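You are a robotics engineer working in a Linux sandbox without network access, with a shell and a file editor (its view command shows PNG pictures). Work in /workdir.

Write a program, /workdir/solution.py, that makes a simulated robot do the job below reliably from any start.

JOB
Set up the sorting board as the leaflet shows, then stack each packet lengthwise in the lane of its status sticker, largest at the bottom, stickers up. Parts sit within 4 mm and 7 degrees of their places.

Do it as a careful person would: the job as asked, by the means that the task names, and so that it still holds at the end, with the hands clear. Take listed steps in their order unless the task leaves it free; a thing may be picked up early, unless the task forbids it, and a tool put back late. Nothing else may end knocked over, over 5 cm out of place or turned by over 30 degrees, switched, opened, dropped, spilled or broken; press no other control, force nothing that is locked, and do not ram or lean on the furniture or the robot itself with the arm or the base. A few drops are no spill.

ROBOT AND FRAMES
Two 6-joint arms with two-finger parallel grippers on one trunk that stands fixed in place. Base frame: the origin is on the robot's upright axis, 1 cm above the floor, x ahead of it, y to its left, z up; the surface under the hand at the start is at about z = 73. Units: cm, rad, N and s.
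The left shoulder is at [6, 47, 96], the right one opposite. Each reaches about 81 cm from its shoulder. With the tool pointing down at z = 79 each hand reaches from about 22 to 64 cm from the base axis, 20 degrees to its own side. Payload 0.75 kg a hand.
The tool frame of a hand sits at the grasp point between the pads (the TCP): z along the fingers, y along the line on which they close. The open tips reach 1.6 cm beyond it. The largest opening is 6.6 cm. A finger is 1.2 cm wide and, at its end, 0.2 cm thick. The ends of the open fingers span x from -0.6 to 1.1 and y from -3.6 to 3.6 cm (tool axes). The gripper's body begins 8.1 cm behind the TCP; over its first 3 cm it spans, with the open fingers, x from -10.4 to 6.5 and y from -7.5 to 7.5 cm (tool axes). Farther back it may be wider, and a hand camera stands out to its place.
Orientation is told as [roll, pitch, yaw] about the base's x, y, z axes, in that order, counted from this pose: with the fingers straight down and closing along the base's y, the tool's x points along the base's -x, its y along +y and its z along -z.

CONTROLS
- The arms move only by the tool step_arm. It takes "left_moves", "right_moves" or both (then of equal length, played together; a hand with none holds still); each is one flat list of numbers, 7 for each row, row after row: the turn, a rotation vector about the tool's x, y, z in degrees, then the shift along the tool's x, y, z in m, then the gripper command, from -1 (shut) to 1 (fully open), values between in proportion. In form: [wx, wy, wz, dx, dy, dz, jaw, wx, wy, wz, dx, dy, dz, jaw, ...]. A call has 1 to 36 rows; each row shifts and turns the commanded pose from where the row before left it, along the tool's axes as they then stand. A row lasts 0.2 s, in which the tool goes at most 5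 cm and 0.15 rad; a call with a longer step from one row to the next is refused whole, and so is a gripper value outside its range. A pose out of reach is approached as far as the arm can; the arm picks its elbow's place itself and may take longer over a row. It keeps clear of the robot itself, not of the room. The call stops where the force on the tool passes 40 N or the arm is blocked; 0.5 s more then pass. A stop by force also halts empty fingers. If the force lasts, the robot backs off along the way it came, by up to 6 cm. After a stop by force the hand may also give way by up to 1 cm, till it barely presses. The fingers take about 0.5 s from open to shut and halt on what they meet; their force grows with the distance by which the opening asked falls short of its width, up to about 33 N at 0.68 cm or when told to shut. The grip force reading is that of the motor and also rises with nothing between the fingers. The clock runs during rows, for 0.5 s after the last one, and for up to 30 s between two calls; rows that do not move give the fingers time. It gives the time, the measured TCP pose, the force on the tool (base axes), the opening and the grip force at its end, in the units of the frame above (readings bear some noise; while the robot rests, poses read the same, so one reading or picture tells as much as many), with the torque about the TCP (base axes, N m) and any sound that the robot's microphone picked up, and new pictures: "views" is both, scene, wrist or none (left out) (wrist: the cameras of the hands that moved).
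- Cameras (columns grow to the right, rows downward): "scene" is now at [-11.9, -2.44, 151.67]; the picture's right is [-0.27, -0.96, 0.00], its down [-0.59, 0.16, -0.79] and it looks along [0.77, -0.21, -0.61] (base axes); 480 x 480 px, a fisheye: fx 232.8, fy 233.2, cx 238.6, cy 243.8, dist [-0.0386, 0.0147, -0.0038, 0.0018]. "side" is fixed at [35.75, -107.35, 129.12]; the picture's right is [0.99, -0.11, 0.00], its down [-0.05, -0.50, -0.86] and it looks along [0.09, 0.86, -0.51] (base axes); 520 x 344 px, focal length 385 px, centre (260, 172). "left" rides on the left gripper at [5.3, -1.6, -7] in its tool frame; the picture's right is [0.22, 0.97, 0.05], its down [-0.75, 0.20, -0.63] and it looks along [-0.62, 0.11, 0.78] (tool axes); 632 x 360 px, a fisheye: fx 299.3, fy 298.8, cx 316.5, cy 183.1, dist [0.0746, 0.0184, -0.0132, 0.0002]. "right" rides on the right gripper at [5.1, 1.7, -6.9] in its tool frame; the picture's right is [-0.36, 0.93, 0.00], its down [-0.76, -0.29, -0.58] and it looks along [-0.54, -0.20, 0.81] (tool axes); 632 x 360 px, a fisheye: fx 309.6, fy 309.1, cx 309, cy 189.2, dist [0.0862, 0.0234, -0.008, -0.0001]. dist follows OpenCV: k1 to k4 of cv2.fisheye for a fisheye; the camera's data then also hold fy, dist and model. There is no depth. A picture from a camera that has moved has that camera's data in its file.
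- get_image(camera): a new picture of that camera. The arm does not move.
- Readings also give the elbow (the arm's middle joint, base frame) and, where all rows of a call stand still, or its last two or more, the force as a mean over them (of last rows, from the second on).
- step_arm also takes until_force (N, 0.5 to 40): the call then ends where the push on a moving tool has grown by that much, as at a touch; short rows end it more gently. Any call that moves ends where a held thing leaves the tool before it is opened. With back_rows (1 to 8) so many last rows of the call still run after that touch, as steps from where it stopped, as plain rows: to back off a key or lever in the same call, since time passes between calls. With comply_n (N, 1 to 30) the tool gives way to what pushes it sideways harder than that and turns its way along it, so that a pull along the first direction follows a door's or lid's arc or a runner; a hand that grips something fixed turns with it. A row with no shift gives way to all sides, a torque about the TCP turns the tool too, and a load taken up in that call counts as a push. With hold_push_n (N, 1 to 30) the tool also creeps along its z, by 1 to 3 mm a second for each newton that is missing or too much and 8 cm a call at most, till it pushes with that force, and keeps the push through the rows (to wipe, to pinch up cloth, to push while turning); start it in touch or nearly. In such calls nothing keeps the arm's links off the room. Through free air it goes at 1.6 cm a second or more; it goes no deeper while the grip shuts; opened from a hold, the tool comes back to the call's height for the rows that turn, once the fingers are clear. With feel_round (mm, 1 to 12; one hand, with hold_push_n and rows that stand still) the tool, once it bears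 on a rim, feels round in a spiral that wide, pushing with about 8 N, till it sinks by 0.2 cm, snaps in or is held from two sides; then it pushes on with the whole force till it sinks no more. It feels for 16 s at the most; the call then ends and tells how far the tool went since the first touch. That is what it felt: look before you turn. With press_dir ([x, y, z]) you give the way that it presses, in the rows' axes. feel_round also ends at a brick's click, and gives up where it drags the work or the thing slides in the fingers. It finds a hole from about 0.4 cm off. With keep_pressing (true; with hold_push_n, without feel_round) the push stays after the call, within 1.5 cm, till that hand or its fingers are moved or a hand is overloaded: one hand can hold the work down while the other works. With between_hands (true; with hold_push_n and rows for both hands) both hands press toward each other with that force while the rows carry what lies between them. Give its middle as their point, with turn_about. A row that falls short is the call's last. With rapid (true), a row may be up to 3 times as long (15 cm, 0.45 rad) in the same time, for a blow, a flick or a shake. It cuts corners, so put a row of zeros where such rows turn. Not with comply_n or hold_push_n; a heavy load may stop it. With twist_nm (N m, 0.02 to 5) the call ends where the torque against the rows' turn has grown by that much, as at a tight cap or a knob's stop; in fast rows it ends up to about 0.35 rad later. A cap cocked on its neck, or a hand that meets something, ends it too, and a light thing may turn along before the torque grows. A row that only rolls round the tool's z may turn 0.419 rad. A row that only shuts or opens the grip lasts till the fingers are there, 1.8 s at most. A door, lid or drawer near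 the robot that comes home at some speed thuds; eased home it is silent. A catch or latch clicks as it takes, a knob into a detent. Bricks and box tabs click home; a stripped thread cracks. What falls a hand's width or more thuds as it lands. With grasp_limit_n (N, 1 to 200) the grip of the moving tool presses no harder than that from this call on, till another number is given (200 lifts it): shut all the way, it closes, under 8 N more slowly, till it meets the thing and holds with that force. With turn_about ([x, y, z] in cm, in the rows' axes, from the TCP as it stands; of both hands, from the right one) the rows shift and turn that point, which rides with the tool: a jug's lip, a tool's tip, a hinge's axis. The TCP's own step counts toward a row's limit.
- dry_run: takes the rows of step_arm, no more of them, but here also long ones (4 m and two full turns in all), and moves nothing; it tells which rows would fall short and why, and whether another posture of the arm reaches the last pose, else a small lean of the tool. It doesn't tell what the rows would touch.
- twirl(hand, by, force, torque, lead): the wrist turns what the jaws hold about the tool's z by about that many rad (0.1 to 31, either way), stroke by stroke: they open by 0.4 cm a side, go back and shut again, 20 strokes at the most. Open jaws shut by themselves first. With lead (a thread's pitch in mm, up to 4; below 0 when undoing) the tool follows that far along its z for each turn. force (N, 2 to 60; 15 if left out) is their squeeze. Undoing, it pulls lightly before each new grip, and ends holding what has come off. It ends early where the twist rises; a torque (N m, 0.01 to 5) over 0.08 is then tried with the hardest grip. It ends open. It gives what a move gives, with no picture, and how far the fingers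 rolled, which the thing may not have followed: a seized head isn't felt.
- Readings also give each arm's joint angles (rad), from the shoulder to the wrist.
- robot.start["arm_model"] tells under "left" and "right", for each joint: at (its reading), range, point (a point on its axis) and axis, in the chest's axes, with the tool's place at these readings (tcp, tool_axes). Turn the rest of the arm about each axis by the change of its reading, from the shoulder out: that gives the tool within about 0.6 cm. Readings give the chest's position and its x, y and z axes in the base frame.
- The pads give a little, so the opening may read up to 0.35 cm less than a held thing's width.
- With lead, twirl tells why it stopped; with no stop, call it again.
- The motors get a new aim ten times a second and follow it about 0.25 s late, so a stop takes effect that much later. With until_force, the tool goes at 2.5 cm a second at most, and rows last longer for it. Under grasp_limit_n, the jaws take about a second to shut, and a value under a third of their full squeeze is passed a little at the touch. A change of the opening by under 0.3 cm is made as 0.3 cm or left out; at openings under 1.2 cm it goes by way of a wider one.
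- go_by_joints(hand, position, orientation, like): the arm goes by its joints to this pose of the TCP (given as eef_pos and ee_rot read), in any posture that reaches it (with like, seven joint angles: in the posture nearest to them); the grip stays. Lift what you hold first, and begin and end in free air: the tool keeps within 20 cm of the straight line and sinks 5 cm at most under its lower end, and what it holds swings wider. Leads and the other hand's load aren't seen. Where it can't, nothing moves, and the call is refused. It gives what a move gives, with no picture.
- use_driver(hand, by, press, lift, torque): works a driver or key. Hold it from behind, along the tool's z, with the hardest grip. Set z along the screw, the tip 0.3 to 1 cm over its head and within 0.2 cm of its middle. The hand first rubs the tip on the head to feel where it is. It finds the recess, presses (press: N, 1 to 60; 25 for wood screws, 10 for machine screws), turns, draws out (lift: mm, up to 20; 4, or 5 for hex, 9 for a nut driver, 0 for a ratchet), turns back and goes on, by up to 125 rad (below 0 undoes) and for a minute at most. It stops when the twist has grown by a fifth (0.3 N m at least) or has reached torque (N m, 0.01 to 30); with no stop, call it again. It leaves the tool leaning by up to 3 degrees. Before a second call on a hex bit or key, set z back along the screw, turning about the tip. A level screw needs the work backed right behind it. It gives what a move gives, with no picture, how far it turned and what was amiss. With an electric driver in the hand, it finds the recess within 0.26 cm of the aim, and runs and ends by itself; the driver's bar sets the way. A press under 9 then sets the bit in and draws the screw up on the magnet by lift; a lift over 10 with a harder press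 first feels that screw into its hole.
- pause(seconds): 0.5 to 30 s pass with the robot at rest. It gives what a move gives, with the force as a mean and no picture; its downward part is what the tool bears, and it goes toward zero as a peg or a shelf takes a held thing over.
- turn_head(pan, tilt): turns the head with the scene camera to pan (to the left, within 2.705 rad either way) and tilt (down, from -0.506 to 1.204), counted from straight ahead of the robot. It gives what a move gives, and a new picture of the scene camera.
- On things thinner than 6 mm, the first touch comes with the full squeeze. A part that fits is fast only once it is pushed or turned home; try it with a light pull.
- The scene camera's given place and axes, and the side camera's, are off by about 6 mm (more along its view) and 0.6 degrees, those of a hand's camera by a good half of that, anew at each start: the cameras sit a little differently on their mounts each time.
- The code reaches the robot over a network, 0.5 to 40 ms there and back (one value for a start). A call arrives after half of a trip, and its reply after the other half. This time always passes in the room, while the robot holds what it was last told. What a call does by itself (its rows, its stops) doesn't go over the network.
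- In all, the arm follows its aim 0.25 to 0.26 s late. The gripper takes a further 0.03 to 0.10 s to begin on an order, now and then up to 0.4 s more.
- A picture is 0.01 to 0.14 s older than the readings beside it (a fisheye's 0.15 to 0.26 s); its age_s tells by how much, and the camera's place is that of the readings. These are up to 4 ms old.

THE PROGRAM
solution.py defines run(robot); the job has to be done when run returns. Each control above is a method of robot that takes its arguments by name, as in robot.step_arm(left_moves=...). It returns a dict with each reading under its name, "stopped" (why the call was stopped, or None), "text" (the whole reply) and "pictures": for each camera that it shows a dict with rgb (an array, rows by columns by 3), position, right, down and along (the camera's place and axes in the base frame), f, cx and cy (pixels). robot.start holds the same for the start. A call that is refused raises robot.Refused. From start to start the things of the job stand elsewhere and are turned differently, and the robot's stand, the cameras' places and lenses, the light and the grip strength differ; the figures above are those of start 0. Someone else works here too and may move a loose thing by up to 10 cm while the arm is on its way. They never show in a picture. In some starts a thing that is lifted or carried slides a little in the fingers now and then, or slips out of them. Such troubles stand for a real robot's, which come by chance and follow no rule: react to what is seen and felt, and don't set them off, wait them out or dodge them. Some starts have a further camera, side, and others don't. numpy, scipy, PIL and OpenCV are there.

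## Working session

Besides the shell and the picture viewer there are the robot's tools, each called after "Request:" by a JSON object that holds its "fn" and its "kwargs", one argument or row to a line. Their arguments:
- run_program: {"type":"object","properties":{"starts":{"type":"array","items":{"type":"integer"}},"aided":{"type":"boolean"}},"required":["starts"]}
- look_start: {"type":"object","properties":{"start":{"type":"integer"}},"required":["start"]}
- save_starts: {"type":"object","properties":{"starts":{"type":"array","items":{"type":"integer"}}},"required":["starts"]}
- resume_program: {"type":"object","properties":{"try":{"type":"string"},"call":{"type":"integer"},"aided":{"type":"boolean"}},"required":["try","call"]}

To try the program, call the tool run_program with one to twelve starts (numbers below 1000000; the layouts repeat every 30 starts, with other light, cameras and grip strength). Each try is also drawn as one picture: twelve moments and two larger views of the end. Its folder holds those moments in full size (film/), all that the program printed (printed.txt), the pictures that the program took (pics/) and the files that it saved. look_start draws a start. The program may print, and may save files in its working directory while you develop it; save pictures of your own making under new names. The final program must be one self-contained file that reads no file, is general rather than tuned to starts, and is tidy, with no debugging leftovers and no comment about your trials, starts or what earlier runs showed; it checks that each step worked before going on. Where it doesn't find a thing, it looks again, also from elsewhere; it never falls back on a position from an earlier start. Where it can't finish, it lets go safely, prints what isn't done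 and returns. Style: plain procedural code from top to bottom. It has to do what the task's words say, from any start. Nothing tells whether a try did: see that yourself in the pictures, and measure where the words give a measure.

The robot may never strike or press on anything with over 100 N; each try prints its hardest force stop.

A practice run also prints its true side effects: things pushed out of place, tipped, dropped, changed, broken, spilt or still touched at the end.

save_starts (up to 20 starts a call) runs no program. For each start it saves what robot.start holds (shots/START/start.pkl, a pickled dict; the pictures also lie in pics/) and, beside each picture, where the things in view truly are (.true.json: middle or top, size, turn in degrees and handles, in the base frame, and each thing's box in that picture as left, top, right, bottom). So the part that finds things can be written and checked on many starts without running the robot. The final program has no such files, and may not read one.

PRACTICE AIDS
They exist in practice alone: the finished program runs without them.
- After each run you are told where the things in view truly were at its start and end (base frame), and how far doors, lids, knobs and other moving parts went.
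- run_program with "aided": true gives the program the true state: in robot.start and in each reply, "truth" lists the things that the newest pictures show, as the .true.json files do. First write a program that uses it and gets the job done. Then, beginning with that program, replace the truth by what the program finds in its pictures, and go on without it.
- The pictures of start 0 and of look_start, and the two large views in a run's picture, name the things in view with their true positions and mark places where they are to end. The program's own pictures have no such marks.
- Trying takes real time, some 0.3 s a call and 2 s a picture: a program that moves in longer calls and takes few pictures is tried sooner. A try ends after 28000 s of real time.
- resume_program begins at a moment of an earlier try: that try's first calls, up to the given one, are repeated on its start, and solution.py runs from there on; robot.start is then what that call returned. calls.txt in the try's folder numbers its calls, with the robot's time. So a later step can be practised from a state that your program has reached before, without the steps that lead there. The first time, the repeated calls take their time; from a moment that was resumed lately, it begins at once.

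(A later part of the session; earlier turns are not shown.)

```bash
cd /workdir && cat src/10_* src/20_* src/25_* src/27_*
```

```text
"""Sets up the sorting board (dividers, signs) and stacks the packets in their lanes.

Lengths are in cm, angles in rad, poses are 4 x 4 matrices in the base frame.
"""
import itertools

import cv2
import numpy as np
from scipy.spatial.transform import Rotation

X, Y, Z = np.eye(3)
DEG = np.pi / 180
CORNERS = np.array(list(itertools.product((-0.5, 0.5), repeat=3)))


# ---------------------------------------------------------------- geometry

def turn(vector):
    return cv2.Rodrigues(np.asarray(vector, float))[0]


def turns(axis, angles):
    """Turns about one axis by one or many angles."""
    angles, cross = np.asarray(angles)[..., None, None], np.cross(np.eye(3), axis)
    return np.eye(3) + np.sin(angles) * cross + (1 - np.cos(angles)) * (cross @ cross)


def turn_of(matrix):
    return Rotation.from_matrix(matrix[:3, :3]).as_rotvec()


def pose(place=(0, 0, 0), axes=np.eye(3)):
    """One or many poses."""
    T = np.zeros(np.broadcast_shapes(np.shape(place)[:-1], axes.shape[:-2]) + (4, 4))
    T[..., :3, :3], T[..., :3, 3], T[..., 3, 3] = axes, place, 1
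    return T


def about(point, axes):
    """A turn about a point."""
    return pose(point - axes @ point, axes)


def inverse(T):
    return pose(-T[:3, :3].T @ T[:3, 3], T[:3, :3].T)


def apply(T, points):
    return np.asarray(points, float) @ T[:3, :3].T + T[:3, 3]


def shifted(T, shift):
    return pose(shift) @ T


def twisted(T, twist):
    """T shifted by twist[:3] and turned about its own origin by twist[3:]."""
    return pose(T[:3, 3] + twist[:3], turn(twist[3:6]) @ T[:3, :3])


def twist_between(A, B):
    return np.r_[B[:3, 3] - A[:3, 3], turn_of(B[:3, :3] @ A[:3, :3].T)]


def unit(v):
    return v / (np.linalg.norm(v, axis=-1, keepdims=True) + 1e-12)


def heading(T):
    return np.arctan2(T[1, 0], T[0, 0])


def block(x0, x1, y0, y1, z0, z1):
    """A box as (pose of its middle, size)."""
    low, high = np.array([x0, y0, z0], float), np.array([x1, y1, z1], float)
    return pose((low + high) / 2), np.abs(high - low)


def placed(boxes, T, scale):
    return [(T @ pose(B[:3, 3] * scale, B[:3, :3]), size * scale) for B, size in boxes]


def hidden(eye, points, boxes, margin=-0.02):
    """Which points have one of the boxes between themselves and the eye."""
    out = np.zeros(len(points), bool)
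    for T, size in boxes:
        start = (eye - T[:3, 3]) @ T[:3, :3]
        ray = (points - eye) @ T[:3, :3]
        ray[np.abs(ray) < 1e-9] = 1e-9
        half = np.sign(ray) * (size / 2 + margin)
        enter, leave = ((-half - start) / ray).max(1), ((half - start) / ray).min(1)
        out |= (enter < leave) & (enter < 1) & (leave > 0)
    return out


def corners(box):
    return apply(box[0], CORNERS * box[1])


def gaps(pieces, boxes):
    """Distance (a lower bound; negative in overlap) of each convex piece of 8 corners from each box."""
    frames, half = np.array([b[0] for b in boxes]), np.array([b[1] for b in boxes]) / 2
    local = (pieces[:, None] - frames[:, None, :3, 3]) @ frames[:, :3, :3]
    gap = (np.maximum(local.min(2), -local.max(2)) - half).max(2)
    piece, box = np.nonzero(gap < 2.5)
    near = local[piece, box]
    sides = near[:, [4, 2, 1, 3, 5, 7]] - near[:, [0, 0, 0, 2, 4, 6]]
    axes = np.concatenate([np.cross(sides[:, [0, 0, 0, 1, 1]], sides[:, [1, 2, 3, 2, 4]])]
                          + [np.cross(sides, axis) for axis in (X, Y, Z)], 1)
    axes = unit(axes + 1e-7)
    spans = axes @ near.transpose(0, 2, 1)
    apart = np.maximum(spans.min(2), -spans.max(2)) - (np.abs(axes) * half[box, None]).sum(2)
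    gap[piece, box] = np.maximum(gap[piece, box], apart.max(1))
    return gap


def clearances(pieces, poses, boxes):
    """For each pose, the least gap between the pieces in that pose and the boxes, up to 4 cm."""
    out = np.full(len(poses), 4.0)
    middles = poses[:, None, :3, 3] + pieces.mean(1) @ np.swapaxes(poses[:, :3, :3], 1, 2)
    radii = np.linalg.norm(pieces - pieces.mean(1, keepdims=True), axis=2).max(1)
    for T, size in boxes:
        distance = np.linalg.norm(np.maximum(np.abs(apply(inverse(T), middles)) - size / 2, 0), axis=2) - radii
        which, piece = np.nonzero((distance < out[:, None]) & (out[:, None] > -0.5))
        if len(which):
            moved = pieces[piece] @ np.swapaxes(poses[which, :3, :3], 1, 2) + poses[which, None, :3, 3]
            np.minimum.at(out, which, gaps(moved, [(T, size)])[:, 0])
    return out


# ---------------------------------------------------------------- cameras

def make_view(picture):
    axes = np.array([picture["right"], picture["down"], picture["along"]], float).T
    rgb = np.ascontiguousarray(picture["rgb"], np.uint8)
    return {"T": pose(picture["position"], Rotation.from_matrix(axes).as_matrix()),
            "focal": np.array([picture["f"], picture.get("fy", picture["f"])], float),
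            "centre": np.array([picture["cx"], picture["cy"]], float) - 0.5,
            "lens": np.r_[np.asarray(picture["dist"], float)[::-1], 1.0],
            "rgb": rgb, "free": np.ones(rgb.shape[:2], np.uint8)}


def project(view, points):
    q = (points - view["T"][:3, 3]) @ view["T"][:3, :3]
    radius = np.hypot(q[..., 0], q[..., 1]) + 1e-9
    angle = np.minimum(np.arctan2(radius, q[..., 2]), 1.45)
    stretch = angle * np.polyval(view["lens"], angle ** 2) / radius
    return view["centre"] + view["focal"] * q[..., :2] * stretch[..., None]


def rays(view, pixels):
    q = (np.asarray(pixels, float) - view["centre"]) / view["focal"]
    radius = np.linalg.norm(q, axis=-1, keepdims=True) + 1e-9
    angle = radius
    for _ in range(8):
        angle = radius / np.polyval(view["lens"], angle ** 2)
    return np.concatenate([q / radius * np.sin(angle), np.cos(angle)], -1) @ view["T"][:3, :3].T


def on_level(view, pixels, height):
    ray, eye = rays(view, pixels), view["T"][:3, 3]
    return eye + ray * ((height - eye[2]) / np.minimum(ray[..., 2:], -0.02))


def sample(image, pixels, how=cv2.INTER_LINEAR):
    flat = np.asarray(pixels, np.float32).reshape(-1, 2)
    grid = np.resize(flat, (len(flat) // 512 + 1, 512, 2))
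    values = cv2.remap(image, grid, None, how).astype(np.float32)
    return values.reshape((-1,) + image.shape[2:])[:len(flat)].reshape(pixels.shape[:-1] + image.shape[2:])


def in_sight(view, pixels, border=3):
    rows, columns = view["free"].shape
    inside = (pixels >= border).all(-1) & (pixels < np.array([columns, rows]) - border - 1).all(-1)
    return inside & (sample(view["free"], pixels, cv2.INTER_NEAREST) > 0)


# ---------------------------------------------------------------- fitting edge models to pictures
# An edge model has one row for each sample: place (3), direction of the edge (3) and the
# direction toward its brighter side (3; zeros where that is not known).

def line(a, b, brighter=(0, 0, 0), step=0.35):
    a, b = np.array(a, float), np.array(b, float)
    count = max(1, round(np.linalg.norm(b - a) / step))
    share = (np.arange(count)[:, None] + 0.5) / count
    return np.c_[a + share * (b - a), np.tile(np.r_[unit(b - a), brighter], (count, 1))]


def slopes(view, blur):
    """Colour gradients of a picture relative to its local brightness: [d/du rgb], [d/dv rgb]."""
    soft = cv2.GaussianBlur(view["rgb"].astype(np.float32), (0, 0), blur)
    level = cv2.GaussianBlur(cv2.transform(soft, np.full((1, 3), 1 / 3)), (0, 0), 1.7 * blur + 1)[..., None] + 25
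    gain = np.float32(np.hypot(blur, 1.0) / 8) / level
    return cv2.Sobel(soft, -1, 1, 0) * gain, cv2.Sobel(soft, -1, 0, 1) * gain


def strength(gradient, polarity):
    """How much colour gradients across an edge look like that edge."""
    return np.where(polarity == 0, np.sqrt((gradient ** 2).mean(-1)), gradient.mean(-1) * polarity)


def edges_in_view(view, edges, T, scale, own, others):
    """The visible samples: indices, places, pixels, normals in the picture and polarities."""
    points, eye = apply(T, edges[:, :3] * scale), view["T"][:3, 3]
    index = np.flatnonzero(in_sight(view, project(view, points)))
    index = index[~hidden(eye, points[index], placed(own, T, scale))]
    index = index[~hidden(eye, points[index], others, 0.15)]
    points = points[index]
    pixels = project(view, points)
    along = unit(project(view, points + 0.02 * edges[index, 3:6] @ T[:3, :3].T) - pixels)
    normal = along[:, ::-1] * [1, -1]
    toward = project(view, points + 0.02 * edges[index, 6:9] @ T[:3, :3].T) - pixels
    return index, points, pixels, normal, np.sign(np.round((toward * normal).sum(1), 6))


def flow(view, points, origin, modes):
    """Pixel motion of points for each mode (shift, turn about the origin, growth)."""
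    arm = (points - origin)[:, None]
    motion = modes[:, :3] + np.cross(modes[:, 3:6], arm) + modes[:, 6:] * arm
    return (project(view, points[:, None] + 0.001 * motion) - project(view, points)[:, None]) / 0.001


def edge_candidates(view, pixels, normal, polarity, reach):
    """Offsets along the normals, and strengths, of the edges near each sample."""
    steps = np.arange(-reach - 2.0, reach + 2.1)
    path = pixels[:, None] + steps[:, None] * normal[:, None]
    side = (normal[:, ::-1] * [1, -1])[:, None]
    profile = sum(sample(view["rgb"], path + s * side) for s in (-1.3, 0, 1.3)) / 3
    free = in_sight(view, path, 1)
    slope = strength((profile[:, 2:] - profile[:, :-2]) / 2, polarity[:, None])
    before, peak, after = slope[:, :-2], slope[:, 1:-1], slope[:, 2:]
    level = (profile[:, 4:] + profile[:, :-4]).mean(2) / 2 + 25
    power = np.where((peak > before) & (peak >= after) & (peak > 0) & free[:, 4:] & free[:, :-4], peak / level, 0)
    offset = steps[2:-2] + np.clip(0.5 * (after - before) / np.maximum(2 * peak - before - after, 1e-6), -1, 1)
    return offset, power


def distinct_best(score, places, apart, count):
    """Indices of the best places that lie that far apart."""
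    best, left = [], np.argsort(-score)[:2000]
    while len(best) < count and len(left):
        best.append(left[0])
        left = left[np.linalg.norm(places[left] - places[left[0]], axis=1) > apart]
    return best


def search_edges(views, edges, T, scale, modes, own, others):
    """The mixes of modes that lay the model best on the pictures' edges, by a narrowing search."""
    random = np.random.default_rng(0)
    seen = []
    for view in views:
        _, points, pixels, normal, polarity = edges_in_view(view, edges, T, scale, own, others)
        some = random.permutation(len(points))[:220]
        if len(some) >= 8:
            seen.append((view, pixels[some], normal[some].astype(np.float32), polarity[some].astype(np.float32),
                         flow(view, points[some], T[:3, 3], modes)))
    if not seen:
        return []
    motion = np.concatenate([s[4] for s in seen])
    metric = np.einsum("nmk,nlk->ml", motion, motion) / len(motion) + 1e-6 * np.eye(len(modes))
    spread = np.sqrt(np.trace(metric))
    mixes = 1.2 * random.normal(size=(2500 if spread > 12 else 900, len(modes)))
    for blur in [b for b in (6, 4, 2.5, 1.5) if b < max(spread / 2, 2)] + [0.8]:
        score = np.zeros(len(mixes))
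        for view, pixels, normal, polarity, motion in seen:
            where = pixels + np.tensordot(mixes, motion, (1, 1))
            du, dv = (sample(s, where) for s in slopes(view, blur))
            power = strength(du * normal[:, :1] + dv * normal[:, 1:], polarity)
            score += np.where(in_sight(view, where), power / (np.abs(power) + 0.08), 0.15).sum(1)
        score = score / sum(len(s[1]) for s in seen) - 0.002 * (mixes ** 2).sum(1)
        best = mixes[distinct_best(score, mixes @ np.linalg.cholesky(metric), max(0.8 * blur, 2), 20)]
        stride = np.linalg.cholesky(np.linalg.inv(metric / (0.6 * blur) ** 2 + 6 * np.eye(len(modes))))
        parents = (len(best) * random.random(600) ** 2).astype(int)
        mixes = np.r_[best, best[parents] + random.normal(size=(len(parents), len(modes))) @ stride.T]
    return best[:3]


def refine_edges(views, edges, T, scale, modes, own, others, mix):
    """Draws the model from a mix of modes onto the nearest edges. "support" is the share that it meets."""
    fit = {"T": T, "scale": scale, "support": 0.0, "count": 0, "information": np.zeros((7, 7)), "mix": mix}
    for reach, widths in ((6, (2.5, 2, 1.5)), (4, (1.5, 1.2, 1.0)), (3, (0.9, 0.8))):
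        now, size = twisted(T, mix @ modes), scale * (1 + mix @ modes[:, 6])
        parts = []
        for view in views:
            _, points, pixels, normal, polarity = edges_in_view(view, edges, now, size, own, others)
            if len(points):
                motion = np.einsum("nmk,nk->nm", flow(view, points, now[:3, 3], np.eye(7)), normal)
                parts.append((motion,) + edge_candidates(view, pixels, normal, polarity, reach))
        if sum(len(p[0]) for p in parts) < 8:
            return fit
        motion, offset, power = (np.concatenate(p) for p in zip(*parts))
        rate, trust, base = motion @ modes.T, power ** 2 / (power ** 2 + 0.04 ** 2), mix
        rows = np.arange(len(rate))
        for width in widths:
            miss = offset - (rate @ (mix - base))[:, None]
            weight = trust * np.exp(-0.5 * (miss / width) ** 2)
            pick = (weight * (power + 0.05) ** 0.5).argmax(1)
            miss, weight = miss[rows, pick], weight[rows, pick]
            mix = mix + np.linalg.solve((rate.T * weight) @ rate + np.eye(len(mix)), (rate.T * weight) @ miss - mix)
    return {"T": twisted(T, mix @ modes), "scale": scale * (1 + mix @ modes[:, 6]), "support": weight.mean(),
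            "count": len(weight), "information": (motion.T * weight) @ motion, "mix": mix}


def fit_edges(views, edges, T, scale, modes, own=(), others=()):
    """Fits a model that may move by a mix of modes (each row is one standard deviation)."""
    model = views, edges, T, scale, np.pad(modes, ((0, 0), (0, 7 - modes.shape[1]))), own, others
    fits = [refine_edges(*model, mix) for mix in (np.zeros(len(modes)), *search_edges(*model))]
    return max(fits, key=lambda fit: fit["support"] - 0.002 * fit["mix"] @ fit["mix"])


def modes_about(pivot, origin, twists):
    """Twists about a pivot, told as twists about another origin."""
    return np.c_[twists[:, :3] + np.cross(twists[:, 3:6], origin - pivot), twists[:, 3:]]


# ---------------------------------------------------------------- the kit
# All sizes are those of a kit of scale 1. The board's frame lies in the middle of its floor,
# x along the lanes and away from the signs, y to the left.

LANES = (15.0, 5.0, -5.0, -15.0)
SLOTS = (10.0, 0.0, -10.0, -20.0)
PLATE, RAIL_TOP, POCKET_X, POCKET_TOP = 0.85, 1.95, -9.87, 1.37
# The pockets for the signs, the two rails, the wall and the plate.
BOARD_BOXES = ([block(-10.5, -9.2, y - 3.58, y + 3.58, 0, POCKET_TOP) for y in LANES]
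               + [block(8 * s, 9.2 * s, -21.5, 21.5, 0, RAIL_TOP) for s in (1, -1)]
               + [block(-8, 8, 20.02, 20.6, 0, 4.1), block(-10.65, 9.2, -21.5, 21.5, -PLATE, 0)])
# Outlines of the lane numbers: the lane's y, then x and y of each corner in 0.01 cm.
NUMERALS = (
    (15, [169, 23, 126, 90, 108, 105, 74, 101, 112, 34, 105, 23, -114, 23, -124, 31, -124, 102, -133, 109, -164,
          108, -170, 101, -169, -115, -159, -123, -135, -123, -125, -116, -124, -54, -109, -43, 165, -41, 171,
          -21]),
    (5, [159, 70, 144, 90, 121, 106, 92, 116, 81, 112, 79, 57, 117, 31, 125, -5, 119, -25, 105, -39, 70, -45, 48,
          -38, 27, -23, -33, 46, -91, 101, -130, 121, -167, 120, -173, 111, -170, -111, -162, -116, -133, -116,
          -121, -110, -121, 29, -115, 39, -96, 32, -21, -55, 29, -98, 70, -110, 92, -110, 126, -100, 155, -74, 172,
          -28, 174, 20]),
    (-5, [172, 27, 162, 64, 148, 88, 124, 108, 91, 117, 84, 110, 81, 64, 116, 36, 124, 16, 124, -9, 110, -31, 81,
          -43, 52, -36, 32, -11, 26, 35, -14, 39, -21, 32, -24, -8, -36, -35, -62, -50, -93, -48, -112, -33, -123,
          -6, -118, 32, -75, 70, -79, 117, -93, 124, -131, 106, -158, 76, -171, 34, -171, -28, -165, -54, -149, -84,
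          -128, -103, -105, -112, -62, -115, -35, -105, -16, -88, 5, -50, 46, -98, 71, -106, 100, -106, 131, -95,
          158, -68, 172, -21]),
    (-15, [97, -24, -46, -24, -54, -10, -51, 67, -46, 72, -30, 67, 85, -8]),
    (-15, [171, -21, 162, -8, -40, 125, -56, 131, -90, 131, -99, 125, -99, -18, -111, -26, -165, -28, -170, -34,
          -170, -79, -160, -88, -108, -89, -99, -99, -96, -130, -60, -134, -53, -126, -53, -98, -41, -88, 165, -86,
          171, -78]),
)


def board_edges():
    edges = []
    for lane, outline in NUMERALS:
        points = np.pad(np.reshape(outline, (-1, 2)) / 100, ((0, 0), (0, 1))) + lane * Y
        edges += [line(a, b, np.cross(b - a, Z)) for a, b in zip(points, np.roll(points, -1, 0))]
    for s in (1, -1):
        inner, outer = 7.99 * s, 9.195 * s
        for y in SLOTS:
            edges += [line((inner, y + 0.7, 0), (inner, y + 9.3, 0), (-s, 0, -1), 0.45)]
            edges += [line((x, y + 0.7, RAIL_TOP), (x, y + 9.3, RAIL_TOP), step=0.45) for x in (inner, outer)]
            edges += [line((8.15 * s, y + 0.39 * e, RAIL_TOP), (8.85 * s, y + 0.39 * e, RAIL_TOP), e * Y, 0.2)
                      for e in (1, -1)]
        for y in (21.49, -21.49):
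            edges += [line((inner, y, RAIL_TOP), (outer, y, RAIL_TOP))]
            edges += [line((x, y, 0.2), (x, y, 1.8)) for x in (inner, outer)]
        edges += [line((inner, y, 2.2), (inner, y, 3.9)) for y in (20.02, 20.6)]
    edges += [line((-7, 20.02, 0), (7, 20.02, 0), (0, -1, -1), 0.45), line((-7, -21.42, 0), (7, -21.42, 0), step=0.6)]
    edges += [line((-7.5, y, 4.1), (7.5, y, 4.1), step=0.6) for y in (20.02, 20.6)]
    edges += [line((-10.65, -21, -0.6), (-10.65, 21, -0.6), (-1, 0, -1), 1.0)]
    edges += [line((-9.2, y - 1, 0), (-9.2, y + 1, 0), (-1, 0, -1)) for y in SLOTS[:3]]
    for y in LANES:
        for x, z, brighter in ((-10.5, 0.02, -X - Z), (-10.5, POCKET_TOP, X + Z), (-9.26, POCKET_TOP, -X)):
            edges += [line((x, y - 3.3, z), (x, y + 3.3, z), brighter, 0.45)]
        for e in (1, -1):
            edges += [line((-10.4, y + 3.58 * e, 0), (-9.4, y + 3.58 * e, 0), (0, e, -1)),
                      line((-10.5, y + 3.58 * e, 0.1), (-10.5, y + 3.58 * e, 1.3))]
    return np.concatenate(edges)


BOARD_EDGES = board_edges()
COLOURS = ("yellow", "blue", "green", "red")
PLAIN, BROWN = 4, 5
# Width, length and height of each packet, and the skew in degrees of its label and of its sticker.
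PACKETS = {"large": {"yellow": (5.5, 13.4, 4.2, 1.0, -2.0), "blue": (5.3, 12.8, 4.6, -0.8, 0.9),
                     "green": (5.6, 12.5, 4.4, -1.7, 3.2), "red": (5.4, 13.1, 4.8, -0.5, -0.4)},
           "medium": {"yellow": (4.9, 10.4, 3.4, 0.9, -1.9), "green": (5.0, 9.5, 3.6, -1.7, 3.0),
                      "red": (4.8, 10.1, 4.0, 1.3, -3.3)},
           "small": {"yellow": (4.3, 7.5, 2.6, 0.7, -0.6), "blue": (4.1, 7.0, 3.0, -1.4, 1.1),
                     "green": (4.4, 6.6, 2.8, -1.2, 0.5), "red": (4.2, 7.2, 3.2, 0.3, -0.6)}}
SIGN_SIZE, DIVIDER_SIZE = (0.5, 6.4, 5.8), (2.4, 17.7, 5.0)
FOOT_LENGTH, FOOT_TOP, SHEET, RACK_PLATE = 15.2, 0.27, 0.3, 0.5
HALF_TURN = pose(axes=turn(np.pi * Z))
FACES_DOWN = [np.eye(3)] + [turn(a * DEG) for a in (90 * Y, -90 * Y, 180 * Y, 90 * X, -90 * X)]


# A part's frame lies in the middle of its underside, with y along its length. Its skin has one
# row for each sample: place (3), outward normal (3), paint, and a weight that is negative for
# samples beside the part, where that paint should not be seen.

def outline(x, y0, y1, z, inside=0):
    """Edges of a level rectangle whose inside is brighter (1), darker (-1) or either (0)."""
    points = np.array([(-x, y0, z), (x, y0, z), (x, y1, z), (-x, y1, z)])
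    return [line(a, b, inside * np.cross(Z, b - a), 0.3) for a, b in zip(points, np.roll(points, -1, 0))]


def box_edges(size):
    x, y, z = np.array(size) * [0.5, 0.5, 1]
    uprights = [line((a, b, 0), (a, b, z), step=0.3) for a in (x, -x) for b in (y, -y)]
    return outline(x, -y, y, 0) + outline(x, -y, y, z) + uprights


def box_skin(size, paint):
    rows, half = [], np.array(size) / 2
    for normal in (X, Y, Z, -X, -Y, -Z):
        span = np.maximum(half - 0.8, 0) * (normal == 0)
        for offset in itertools.product(*(np.linspace(-s, s, int(s / 0.55) + 1) for s in span)):
            place = offset + half * (normal + Z)
            if paint(place, normal) is not None:
                rows.append([*place, *normal, paint(place, normal), 1 if paint(place, normal) < PLAIN else 0.4])
                outward = np.sign(offset) * np.isclose(np.abs(offset), span)
                if outward.any() and paint(place, normal) != PLAIN:
                    rows.append([*(place + 1.4 * outward), *normal, paint(place, normal), -0.8 * rows[-1][-1]])
    return np.array(rows)


def make_part(name, kind, colour, size, shown, edges, skin):
    """A part is a box of some size; its rounded corners show the edges of a box that is a little smaller."""
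    return {"name": name, "kind": kind, "colour": colour, "size": np.array(size), "rests": FACES_DOWN,
            "boxes": [(pose(size[2] / 2 * Z), np.array(size))], "opaque": [(pose(shown[2] / 2 * Z), np.array(shown))],
            "edges": np.concatenate(edges), "skin": skin, "T": None, "lost_at": None, "missed_in": None, "seat": None,
            "step": None, "tries": 0, "accepted": False}


def make_packet(grade, colour):
    (width, length, height, label_skew, sticker_skew), code = PACKETS[grade][colour], COLOURS.index(colour)
    size, label, sticker = (width, length, height), length / 2 - 0.47, min(length / 2 - 0.47, 3.66)

    def paint(place, normal):
        if normal[2] > 0:
            return code if place[1] < 0.5 + sticker - length / 2 else PLAIN if place[1] > 0 else BROWN
        return BROWN if normal[1] == 0 else code if abs(place[0]) < 1.4 and place[2] < height - 1.6 else None

    def patch(middle, span, skew, inside):
        rows = np.concatenate(outline(width / 2 - 0.375, -span / 2, span / 2, height - 0.1, inside))
        return (rows.reshape(-1, 3) @ turn(skew * DEG * Z).T).reshape(-1, 9) + middle * np.eye(9)[1]

    shown = np.subtract(size, (0.13, 0.15, 0.26))
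    edges = box_edges(shown) + [patch((length - label) / 2 - 0.38, label, label_skew, 1),
                                patch((sticker - length) / 2 + 0.5, sticker, sticker_skew, 0)]
    return make_part(f"{grade} {colour} packet", "packet", colour, size, shown, edges, box_skin(size, paint))


def make_sign(colour):
    skin, shown = box_skin(SIGN_SIZE, lambda place, normal: COLOURS.index(colour)), (0.5, 6.3, 5.7)
    return make_part(f"{colour} sign", "sign", colour, SIGN_SIZE, shown, box_edges(shown), skin)


def make_divider(number):
    x, y, z = np.array(DIVIDER_SIZE) * [0.5, 0.5, 1]
    half, lying = FOOT_LENGTH / 2, np.pi / 2 + np.arctan((x - SHEET / 2) / z)
    edges = (outline(x, -half, half, 0) + outline(x, -half, half, FOOT_TOP) + outline(0.13, 0.5 - y, y - 0.5, z, 1)
             + [line((0, end, 0.3), (0, end, z - 0.5), step=0.3) for end in (y, -y)]
             + [line((face, -half, FOOT_TOP), (face, half, FOOT_TOP), step=0.8) for face in (SHEET / 2, -SHEET / 2)])
    foot = block(-x, x, -half, half, 0, FOOT_TOP)
    part = make_part(f"divider {number}", "divider", None, DIVIDER_SIZE, DIVIDER_SIZE, edges, np.zeros((0, 8)))
    part.update(boxes=[block(-SHEET / 2, SHEET / 2, -y, y, 0, z), foot],
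                opaque=[block(-SHEET / 2, SHEET / 2, -half, half, 0, 1.6 * FOOT_TOP), foot],
                rests=[np.eye(3), turn(lying * Y), turn(-lying * Y)])
    return part


def make_parts():
    return ([make_packet(grade, colour) for grade in PACKETS for colour in PACKETS[grade]]
            + [make_sign(colour) for colour in COLOURS] + [make_divider(i + 1) for i in range(len(SLOTS))])
```

```bash
cd /workdir && cat src/30_* src/40_*; cat dbg0.py dbg5.py
```

```text
# ---------------------------------------------------------------- arm kinematics

HANDS = ("left", "right")
SIDE = {"left": 1, "right": -1}
OTHER = {"left": "right", "right": "left"}
JOINT_AXES = np.array([Z, Y, Y, Z, Y, Z])
LINKS = np.array([[0, 0, 0], [5.955, 0, 30], [0, 0, 20], [0, 0, 10], [0, 0, 10.48], [0, 0, 9.5]])
JOINT_LOW = np.array([-1.7, -1.0, 0.4, -2.0, 0.2, -3.0])
JOINT_HIGH = np.array([1.7, 1.2, 2.7, 2.0, 2.15, 3.0])
JOINT_SPARE = np.array([0.02, 0.025, 0.08, 0.05, 0.05, 0.08])
FINGERS_DOWN = np.diag([-1.0, 1.0, -1.0])
WIDE = 6.6


def shoulder(hand):
    return np.array([6.0, 47.0 * SIDE[hand], 96.0])


def chain(hand, q):
    """Tool pose, and a point and the direction of each joint's axis."""
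    place, axes, points, directions = shoulder(hand), np.eye(3), [], []
    for axis, angle, link in zip(JOINT_AXES, q, LINKS):
        points.append(place)
        directions.append(axes @ axis)
        axes = axes @ turn(axis * angle)
        place = place + axes @ link
    return pose(place, axes), np.array(points), np.array(directions)


def solve(hand, T):
    """Joint angles (elbow up) for one or many tool poses."""
    wrist = T[..., :3, 3] - 19.98 * T[..., :3, 2] - shoulder(hand)
    upper, crank = np.hypot(5.955, 30), np.arctan2(5.955, 30)
    bend = np.arccos(np.clip(((wrist ** 2).sum(-1) - upper ** 2 - 900) / (60 * upper), -1, 0.99))
    waist = np.arctan2(wrist[..., 1], wrist[..., 0])
    lift = (np.arctan2(np.hypot(wrist[..., 0], wrist[..., 1]), wrist[..., 2])
            - np.arctan2(30 * np.sin(bend), upper + 30 * np.cos(bend)) - crank)
    forearm = turns(Z, waist) @ turns(Y, lift + bend + crank)
    M = np.swapaxes(forearm, -1, -2) @ T[..., :3, :3]
    return np.stack([waist, lift, bend + crank, np.arctan2(M[..., 1, 2], M[..., 0, 2]),
                     np.arccos(np.clip(M[..., 2, 2], -1, 1)), np.arctan2(M[..., 2, 1], -M[..., 2, 0])], -1)


def reachable(arm, T, spare=0.0):
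    q = solve(arm["hand"], T) - arm["offsets"]
    return ((q > JOINT_LOW + spare * JOINT_SPARE) & (q < JOINT_HIGH - spare * JOINT_SPARE)).all(-1)


def lag(q, direction):
    """Where the joints rest relative to their aims after moving in a direction (0: mid-friction)."""
    elbow, forearm = 30.6 * np.sin(q[1] + 0.196), 30 * np.sin(q[1] + q[2])
    lever = elbow + 0.55 * forearm
    middle = np.array([0, 0.555 * lever + 4.1, 0.265 * forearm - 0.7, 0, 0, 0])
    friction = np.array([3.5, 0.335 * lever + 8.7, 0.095 * forearm + 4.8, 3.2, 4.0, 3.4])
    return (middle - direction * friction) / 1000


# ---------------------------------------------------------------- the gripper's shape
# Sections of a finger: z, x from and to, y from and to (counted outward from the opening).
FINGER = ((1.6, -0.17, 0.81, 0, 0.22), (-2.6, -1.66, 1.68, 0.41, 2.05), (-3.6, -2.0, 2.45, 0.5, 2.45),
          (-4.4, -2.3, 2.85, 0.58, 2.8), (-5.4, -2.5, 2.8, 0.68, 3.0), (-8.1, -2.0, 2.0, 0.7, 3.3))
TIP, PINCH = np.array([0.32, 0, 1.6]), np.array([0.32, 0, 1.25])


def frustum(a, b, side=1, outward=0.0):
    return np.array([(s[1 + i], side * (outward + s[3 + j]), s[0]) for i in (0, 1) for j in (0, 1) for s in (a, b)])


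def finger_pieces(opening, sections=FINGER):
    return np.array([frustum(a, b, side, opening / 2) for a, b in zip(sections, sections[1:]) for side in (1, -1)])


def body_boxes(arm):
    """In the tool's frame: the fingers' rail, the wrist, the bracket, the camera and its stalk."""
    x, y, z = arm["camera"][:3, 3]
    return [block(-2.4, 2.4, -7.5, 7.5, -10.8, -7.5), block(-3.2, 3.2, -3.8, 3.8, -22, -10.8),
            block(-10.4, -2.4, -2.8, 2.8, -14, -8.3), (arm["camera"] @ pose(-0.8 * Z), np.array([2.2, 1.7, 1.7])),
            block(2, x, y - 0.5, y + 0.5, z - 1.5, z)]


def gripper_pieces(arm, opening):
    return np.concatenate([finger_pieces(opening), [corners(box) for box in body_boxes(arm)]])


def gripper_boxes(arm, opening):
    slices = finger_pieces(opening, list(np.linspace(FINGER[0], FINGER[1], 5)) + list(FINGER[2:]))
    return [block(*np.c_[piece.min(0), piece.max(0)].ravel()) for piece in slices] + body_boxes(arm)


def finger_edges(opening):
    edges = []
    for s in (1, -1):
        y = s * opening / 2
        edges += [line((-0.17, y, 1.6), (-1.8, y + 0.45 * s, -3), -X, 0.2),
                  line((-0.17, y, 1.6), (0.81, y, 1.6), Z, 0.1),
                  line((0.81, y + 0.22 * s, 1.6), (1.54, y + 1.78 * s, -2), s * Y, 0.2)]
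    return np.concatenate(edges)


def blank_out(view, pieces, spare):
    """Marks the picture of convex pieces as not to be used."""
    share = np.linspace(0, 1, 5)[:, None, None]
    for piece in pieces:
        points = np.concatenate([piece + share * (piece[np.arange(8) ^ bit] - piece) for bit in (1, 2, 4)])
        cv2.fillConvexPoly(view["free"], cv2.convexHull(project(view, points.reshape(-1, 3)).astype(np.int32)), 0)
    view["free"] = cv2.erode(view["free"], np.ones((2 * spare + 1,) * 2))


# ---------------------------------------------------------------- moving

HOVER = 6.0


def read_pose(world, hand):
    reading = world["reading"]
    return pose(reading[hand + "_eef_pos"],
                Rotation.from_euler("xyz", reading[hand + "_ee_rot"]).as_matrix() @ FINGERS_DOWN)


def make_arm(world, hand):
    lens = make_view(world["reading"]["pictures"][hand])
    camera = inverse(read_pose(world, hand)) @ lens["T"]
    return {"hand": hand, "offsets": np.zeros(6), "mounted": camera, "camera": camera, "lens": lens,
            "aim": read_pose(world, hand), "aim_known": False, "jaw": WIDE, "held": None, "grip": None, "width": 0,
            "white": np.ones(3), "miss": np.zeros(6)}


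def partner(world, arm):
    return world["arms"][OTHER[arm["hand"]]]


def joints(world, arm):
    return solve(arm["hand"], read_pose(world, arm["hand"])) + arm["offsets"]


def tool(world, arm):
    return chain(arm["hand"], joints(world, arm))[0]


def opening(world, arm):
    return world["reading"][arm["hand"] + "_opening"]


def is_borne(world, arm):
    """Whether something pushes the hand up by more than the joints' friction can explain."""
    return world["reading"][arm["hand"] + "_wrist_force"][2] > 7.5


def reset_aim(world, arm):
    """In free air: gives the arm a known commanded pose, where it stands."""
    q = joints(world, arm) - arm["offsets"]
    aim = chain(arm["hand"], q - lag(q, 0))[0]
    angles = Rotation.from_matrix(aim[:3, :3] @ FINGERS_DOWN).as_euler("xyz")
    try:
        world["reading"] = world["robot"].go_by_joints(
            hand=arm["hand"], position=aim[:3, 3].tolist(), orientation=angles.tolist(),
            like=list(world["reading"][arm["hand"] + "_joint angles"]))
    except world["robot"].Refused:
        return
    arm.update(aim=aim, aim_known=not world["reading"]["stopped"])


def play(world, arm, aims, rest=0, **options):
    """Sends commanded poses as rows, which count in tenths of a millimetre. Tells whether they ran to their end."""
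    hand, jaw, rows = arm["hand"], float(np.clip(2 * arm["jaw"] / WIDE - 1, -1, 1)), []
    for aim in aims:
        first, whole = arm["aim"], twist_between(arm["aim"], aim)
        count = int(max(np.linalg.norm(whole[:3]) / 4.8, np.linalg.norm(whole[3:]) / 0.145)) + 1
        for i in range(1, count + 1):
            step = inverse(arm["aim"]) @ twisted(first, whole * i / count)
            degrees, shift = np.round(turn_of(step) / DEG, 2), np.round(step[:3, 3], 2)
            rows.append([*degrees.tolist(), *(shift / 100).tolist(), jaw])
            arm["aim"] = arm["aim"] @ pose(shift, turn(degrees * DEG))
    rows += [[0, 0, 0, 0, 0, 0, jaw]] * rest
    for i in range(0, len(rows), 36):
        world["reading"] = world["robot"].step_arm(**{hand + "_moves": sum(rows[i:i + 36], [])}, **options)
        if world["reading"]["stopped"]:
            arm["aim"], arm["aim_known"] = read_pose(world, hand), False
            return False
    return True


def follow(world, arm, path, free=True):
    """Moves through true joint angles, aiming ahead of each joint by its friction. Tells whether it got there.

    In free air, what each joint then misses corrects the next moves.
    """
    before, aims, direction = joints(world, arm) - arm["offsets"], [], np.zeros(6)
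    standing = solve(arm["hand"], arm["aim"]) - before
    for q in np.array(path) - arm["offsets"]:
        moving = np.abs(q - before) > 0.0008
        direction = np.where(moving, np.sign(q - before), direction)
        lead = -lag(q, direction) - arm["miss"]
        if not aims and len(path) > 1:
            aims.append(before + 0.2 * standing + 0.8 * lead)
        aims.append(q + lead)
        before = np.where(moving, q, before)
    if not play(world, arm, [chain(arm["hand"], q)[0] for q in aims], 1):
        return False
    if free:
        if is_borne(world, arm) and tool(world, arm)[2, 3] > chain(arm["hand"], path[-1])[0][2, 3] + 0.3:
            return False
        arm["miss"] += 0.3 * np.abs(direction) * np.clip(joints(world, arm) - path[-1], -0.012, 0.012)
    return True


def straight(arm, first, last, step):
    whole = twist_between(first, last)
    count = int(max(np.linalg.norm(whole[:3]), 20 * np.linalg.norm(whole[3:])) / step) + 1
    path = solve(arm["hand"], np.array([twisted(first, whole * (i + 1) / count) for i in range(count)]))
    return list(np.clip(path, JOINT_LOW - 0.08 + arm["offsets"], JOINT_HIGH + 0.015 + arm["offsets"]))


def glide(world, arm, goals, step, free=True):
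    """Moves in straight lines through tool poses, in rows of about that length."""
    stops = [tool(world, arm), *goals]
    return follow(world, arm, [q for a, b in zip(stops, goals) for q in straight(arm, a, b, step)], free)


def settle(world, arm, goal, points, tolerance, tries=6):
    """Nudges the joints until points of the tool lie within a tolerance (x, y, z) of their goal.

    The tolerance widens with each try. The shoulder, which sticks most, rests unless it is needed.
    """
    for attempt in range(tries + 1):
        q = joints(world, arm)
        T, pivots, axes = chain(arm["hand"], q)
        error = (apply(goal, points) - apply(T, points)) / tolerance
        if np.abs(error).max() < 1 + 0.04 * attempt ** 2 or attempt == tries:
            return np.abs(error).max() < 2.5
        rate = (np.cross(axes[:, None], apply(T, points) - pivots[:, None]) / tolerance).reshape(6, -1)
        for _ in range(2):
            nudge = np.linalg.solve(rate @ rate.T + np.eye(6) / 0.012 ** 2, rate @ error.ravel())
            rate[1] *= abs(nudge[1]) > 0.0025
        if not follow(world, arm, [q + nudge]):
            return False


def set_jaws(world, arm, width, **options):
    arm["jaw"] = width
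    return play(world, arm, [], 2, **options)


def load_pieces(world, arm, width):
    """The gripper with what it holds, in the tool's frame."""
    boxes = placed(arm["held"]["boxes"], arm["grip"], world["scale"]) if arm["held"] else []
    return np.concatenate([gripper_pieces(arm, width)] + [corners(b)[None] for b in boxes])


def link_boxes(hand, q):
    """The upper arm and the forearm."""
    points, boxes = chain(hand, q)[1], []
    for a, b in ((points[1], points[2]), (points[2], points[4])):
        along, across = unit(b - a), unit(np.cross(Z, points[4] - points[1]))
        boxes.append((pose((a + b) / 2, np.c_[along, across, np.cross(along, across)]), np.array([38.0, 10, 10])))
    return boxes


def arm_boxes(world, arm):
    """The room that an arm takes, with its load."""
    load = placed(arm["held"]["boxes"], arm["grip"], world["scale"]) if arm["held"] else []
    return (placed(gripper_boxes(arm, opening(world, arm)) + load, tool(world, arm), 1)
            + link_boxes(arm["hand"], joints(world, arm)))


def room_for(world, arm, postures, width):
    """For each posture, the least gap between the hand and anything else, or between the two arms."""
    hand, other = arm["hand"], arm_boxes(world, partner(world, arm))
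    poses = np.array([chain(hand, q)[0] for q in postures])
    forearms = np.array([corners(link_boxes(hand, q)[1]) for q in postures])
    return np.minimum(clearances(load_pieces(world, arm, width), poses, obstacles(world, arm["held"]) + other),
                      gaps(forearms, other).min(1))


def kit_boxes(world, without=None):
    boxes = placed(BOARD_BOXES, world["board"], world["scale"]) + world["leaflet"]
    for part in world["parts"]:
        if part is not without and part["T"] is not None:
            boxes += placed(part["boxes"], part["T"], world["scale"])
    return boxes


def table_height(world):
    return world["board"][2, 3] - PLATE * world["scale"]


def obstacles(world, without=None):
    """The kit, the signs' racks, the table and the robot's own platform."""
    clutter = 0 if world["surveyed"] else 8
    return (kit_boxes(world, without) + world["racks"]
            + [block(10, 120, -120, 120, 60, table_height(world) + clutter), block(-30, 17, -62, 62, 70, 85)])


def route(world, arm, goal):
    """A path in the joints to the goal, raised no more than it needs to be, and whether it keeps clear."""
    hand, first, last = arm["hand"], joints(world, arm), solve(arm["hand"], goal)
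    options = []
    for rise, fold in ((0, 0), (0.05, 0), (0.1, 0), (0.16, 0), (0.25, 0), (0.35, 0.15), (0.55, 0.3), (0.8, 0.6)):
        stops = [first, last]
        if rise:
            stops[1:1] = [q + [0, -rise, fold, 0, min(rise - fold, 2.05 - q[4]), 0] for q in stops]
        path = [first]
        for a, b in zip(stops, stops[1:]):
            poses = [chain(hand, a + (b - a) * s)[0] for s in np.linspace(0, 1, 5)]
            steps = np.array([twist_between(A, B) for A, B in zip(poses, poses[1:])])
            count = int(np.maximum(np.linalg.norm(steps[:, :3], axis=1) / 2.2,
                                   np.linalg.norm(steps[:, 3:], axis=1) / 0.09).sum()) + 2
            path += [a + (b - a) * s * s * (3 - 2 * s) for s in np.arange(1, count + 1) / count]
        clear = room_for(world, arm, path, max(opening(world, arm), arm["jaw"]))
        options.append((clear.min(), -rise, path[1:]))
        if clear.min() > min(1.8, clear[0] - 0.15, clear[-1] - 0.15):
            return path[1:], True
    room, _, path = max(options, key=lambda option: option[:2])
    return path, room > 1


def travel(world, arm, goal):
    if not arm["aim_known"]:
        reset_aim(world, arm)
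    return follow(world, arm, route(world, arm, goal)[0])


def park(world, arm):
    goal = pose((32, 62 * SIDE[arm["hand"]], 104), FINGERS_DOWN)
    if np.linalg.norm(tool(world, arm)[:3, 3] - goal[:3, 3]) > 5:
        travel(world, arm, goal)


import pickle,time,glob,os
_o=open('o.txt','w',buffering=1)
np.set_printoptions(precision=2,suppress=True,linewidth=200)
def say(*a): print(*a,file=_o)
def checkpoint(w):
    r={k:v for k,v in w['reading'].items() if k not in('pictures','truth')}
    pickle.dump({**w,'robot':None,'reading':r},open('ck_%.2f.pkl'%r['t'],'wb'))
def restore(robot):
    t=robot.start['t']
    if t<1: return None
    F=glob.glob('/workdir/runs/*/ck_*.pkl'); f=min(F,key=lambda f:abs(float(f.split('ck_')[1][:-4])-t))
    w=pickle.load(open(f,'rb')); say('restored',f,t,np.subtract(w['reading']['left_eef_pos'],robot.start['left_eef_pos'])); w['robot']=robot; w['reading']=robot.start
    return w

_W={}; _V=[]; _F=open('fits.pkl','wb')
def _t(): return '%6.1f #%d'%(_W['w']['reading']['t'],_W['robot'].n)
def _d(a):
    if isinstance(a,dict) and 'name' in a: return a['name']
    if isinstance(a,dict) and 'offsets' in a: return a['hand']
    if isinstance(a,dict) and 'take' in a: return 'move(%s -> %s at %s yaw %.0f last %s c%.1f)'%(_d(a['take']),_d(a['leave']),a['T'][:3,3].round(1),heading(a['T'])/DEG,a['last'],a['cost'])
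    if isinstance(a,dict) and 'grasp' in a: g=a['grasp']; return '%s[l%.0f tip%s r%.0f c%.1f]'%(a['hand'][0],np.arcsin(np.clip(g[1,2],-1,1))/DEG,apply(g,TIP).round(1),a.get('roll',0)/DEG,a['cost'])
    if a is None or isinstance(a,(bool,np.bool_,int,str)): return str(a)
    if isinstance(a,float): return '%.2f'%a
    if isinstance(a,np.ndarray) and a.shape==(3,): return str(a.round(1))
    return ''
def _wrap(name,pre=False,extra=None):
    f=globals().get(name)
    if f is None: return
    def g(*a,**k):
        if pre: say(_t(),'>',name,*filter(None,map(_d,a[1:])))
        n=_W['robot'].n; r=f(*a,**k)
        say(_t(),' ',name,*([] if pre else filter(None,map(_d,a[1:]))),'=',_d(r),extra(a,r,_W['robot'].n-n) if extra else '')
        if (name=='lower' and not r) or name=='look_around':
            _W['bad']=_W.get('bad',0)+1
            if _W['bad']>_BAD: raise _Stop('trouble')
        return r
    globals()[name]=g
class _Robot:
    def __init__(s,r): s.r=r; s.n=0; s.p=0; s.start=r.start; s.Refused=r.Refused
    def __getattr__(s,k):
        def f(**kw):
            s.n+=1
            if time.time()-_T0>_LIMIT: raise _Stop('time')
            try: r=getattr(s.r,k)(**kw)
            except s.Refused as e: say('REFUSED',k,e); raise
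            if r.get('stopped'): say(_t(),'STOPPED',r['stopped'])
            for l in r.get('text','').split('\n'):
                if 'sound' in l.lower() or 'heard' in l.lower(): say(_t(),'SOUND',l)
            return r
        return f
def _pack(views): return [{**v,'rgb':cv2.imencode('.jpg',v['rgb'],[1,97,cv2.IMWRITE_JPEG_SAMPLING_FACTOR,cv2.IMWRITE_JPEG_SAMPLING_FACTOR_444])[1],'free':cv2.imencode('.png',v['free'])[1],'paint':cv2.imencode('.png',v['paint'])[1]} for v in views]
_find_lost=find_lost
def find_lost(w,views,low,high):
    lost=[p for p in w['parts'] if p['T'] is None]
    if lost: pickle.dump({'w':{**w,'robot':None,'reading':None},'views':_pack(views),'low':low,'high':high},open('lost_%d.pkl'%_W['robot'].n,'wb'))
    _find_lost(w,views,low,high)
    for p in lost: say(_t(),'FOUND' if p['T'] is not None else 'LOST',p['name'],*([] if p['T'] is None else [p['T'][:3,3],'up',p['T'][2,:3]]))
_fit_part=fit_part
def fit_part(w,views,part,T,modes):
    r=_fit_part(w,views,part,T,modes)
    if w['table'] is not None:
        n=len(_V); _V.append(0); d=twist_between(T,r['T'])
        say(_t(),'   fit%d'%n,part['name'],'v%d sup %.2f paint %.2f n %d'%(len(views),r['support'],r['paint'],r['count']),'mm',(d[:3]*10).round(1),'deg',(d[3:]/DEG).round(1))
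        pickle.dump({'n':n,'t':w['reading']['t'],'name':part['name'],'T':T,'modes':modes,'fit':r,'scale':w['scale'],'board':w['board'],'poses':[p['T'] for p in w['parts']],
          'views':None if views is _W.get('views') else _pack(views)},_F); _F.flush(); _W['views']=views
    return r
def _err(a,r,n):
    d=twist_between(np.reshape(a[2],(-1,4,4))[-1],tool(a[0],a[1])); return 'calls %d mm %s deg %.1f F %s'%(n,(d[:3]*10).round(1),np.linalg.norm(d[3:])/DEG,np.round(a[0]['reading'][a[1]['hand']+'_wrist_force']))
def _seat(w,p):
    if p['T'] is None or p['seat'] is None: return 'unknown'
    m=pose(p['size'][2]/2*Z); d=(inverse(w['board'])@p['T']@m-p['seat']@m)[:3,3]; return 'seat mm %s deg %.1f'%((d*10).round(1),min(np.linalg.norm(twist_between(x,p['T'])[3:]) for x in ways_round(p,w['board']@p['seat']))/DEG)
for _n in ('take','carry','lower','look_around','search','put_down','clearing_move','inspect','hand_over','deliver'): _wrap(_n,True)
for _n in ('plan_carry','go_to_see','let_go','pinch'): _wrap(_n)
_wrap('confirm',extra=lambda a,r,n:_seat(a[0],a[2]))
_wrap('settle',extra=_err); _wrap('glide',extra=_err)
_wrap('set_jaws',extra=lambda a,r,n:'open %.2f N %.1f'%(opening(a[0],a[1]),a[0]['reading'][a[1]['hand']+'_grasp_force']))
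_plan_move=plan_move
def plan_move(w,*a):
    checkpoint(w); r=_plan_move(w,*a); say('\n'+_t(),'PLAN',*map(_d,a),_d(r)); return r
_make_world=make_world; _take_stock=take_stock; _run=run
def make_world(robot):
    w=restore(robot); _W['resumed']=bool(w); f=_make_world(robot) if not w else w
    if w:
        for p,q in zip(w['parts'],make_parts()): p.update({k:v for k,v in q.items() if k not in p or k in('edges','skin','boxes','opaque','rests')})
        if 'patch' in globals(): patch(w)
    _W['w']=f; return f
def take_stock(w):
    if _W['resumed']: return True
    r=_take_stock(w); say(_t(),'stock',r,'k %.3f'%w['scale'],w['board'][:3,3],'%.1f'%(heading(w['board'])/DEG),w['order'],'missing',[p['name'] for p in w['parts'] if p['T'] is None]); return r
def run(robot):
    _W['robot']=_Robot(robot); t0=time.time()
    try: _run(_W['robot'])
    except _Stop as e: say('ABORT',e); print('ABORT',e)
    except Exception:
        import traceback; say(traceback.format_exc()); raise
    w=_W['w']; checkpoint(w)
    for p in w['parts']:
        if p['tries']: say('END',p['name'],p['tries'],_seat(w,p))
    say('END',_t(),'real %.0f cpu %.0f MB %d'%(time.time()-t0,time.process_time(),__import__('resource').getrusage(0).ru_maxrss/1024))

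class _Stop(Exception): pass
_T0=time.time(); _LIMIT=4200; _BAD=12
_follow=follow; _G=open('follow.pkl','wb')
def follow(w,a,path,free=True):
    b=dict(hand=a['hand'],q0=joints(w,a)-a['offsets'],aim0=solve(a['hand'],a['aim']),miss=a['miss'].copy(),path=np.array(path)-a['offsets'],free=free,held=_d(a['held']),known=a['aim_known'])
    r=_follow(w,a,path,free); pickle.dump(dict(b,q1=joints(w,a)-a['offsets'],aim1=solve(a['hand'],a['aim']),ok=r,F=w['reading'][a['hand']+'_wrist_force'],M=w['reading'][a['hand']+'_moment'],n=_W['robot'].n),_G); _G.flush(); return r
_glide=glide
def glide(w,a,goals,step,free=True):
    r=_glide(w,a,goals,step,free)
    if step==0.3: say(_t(),'  EASED open %.2f'%opening(w,a))
    return r
```

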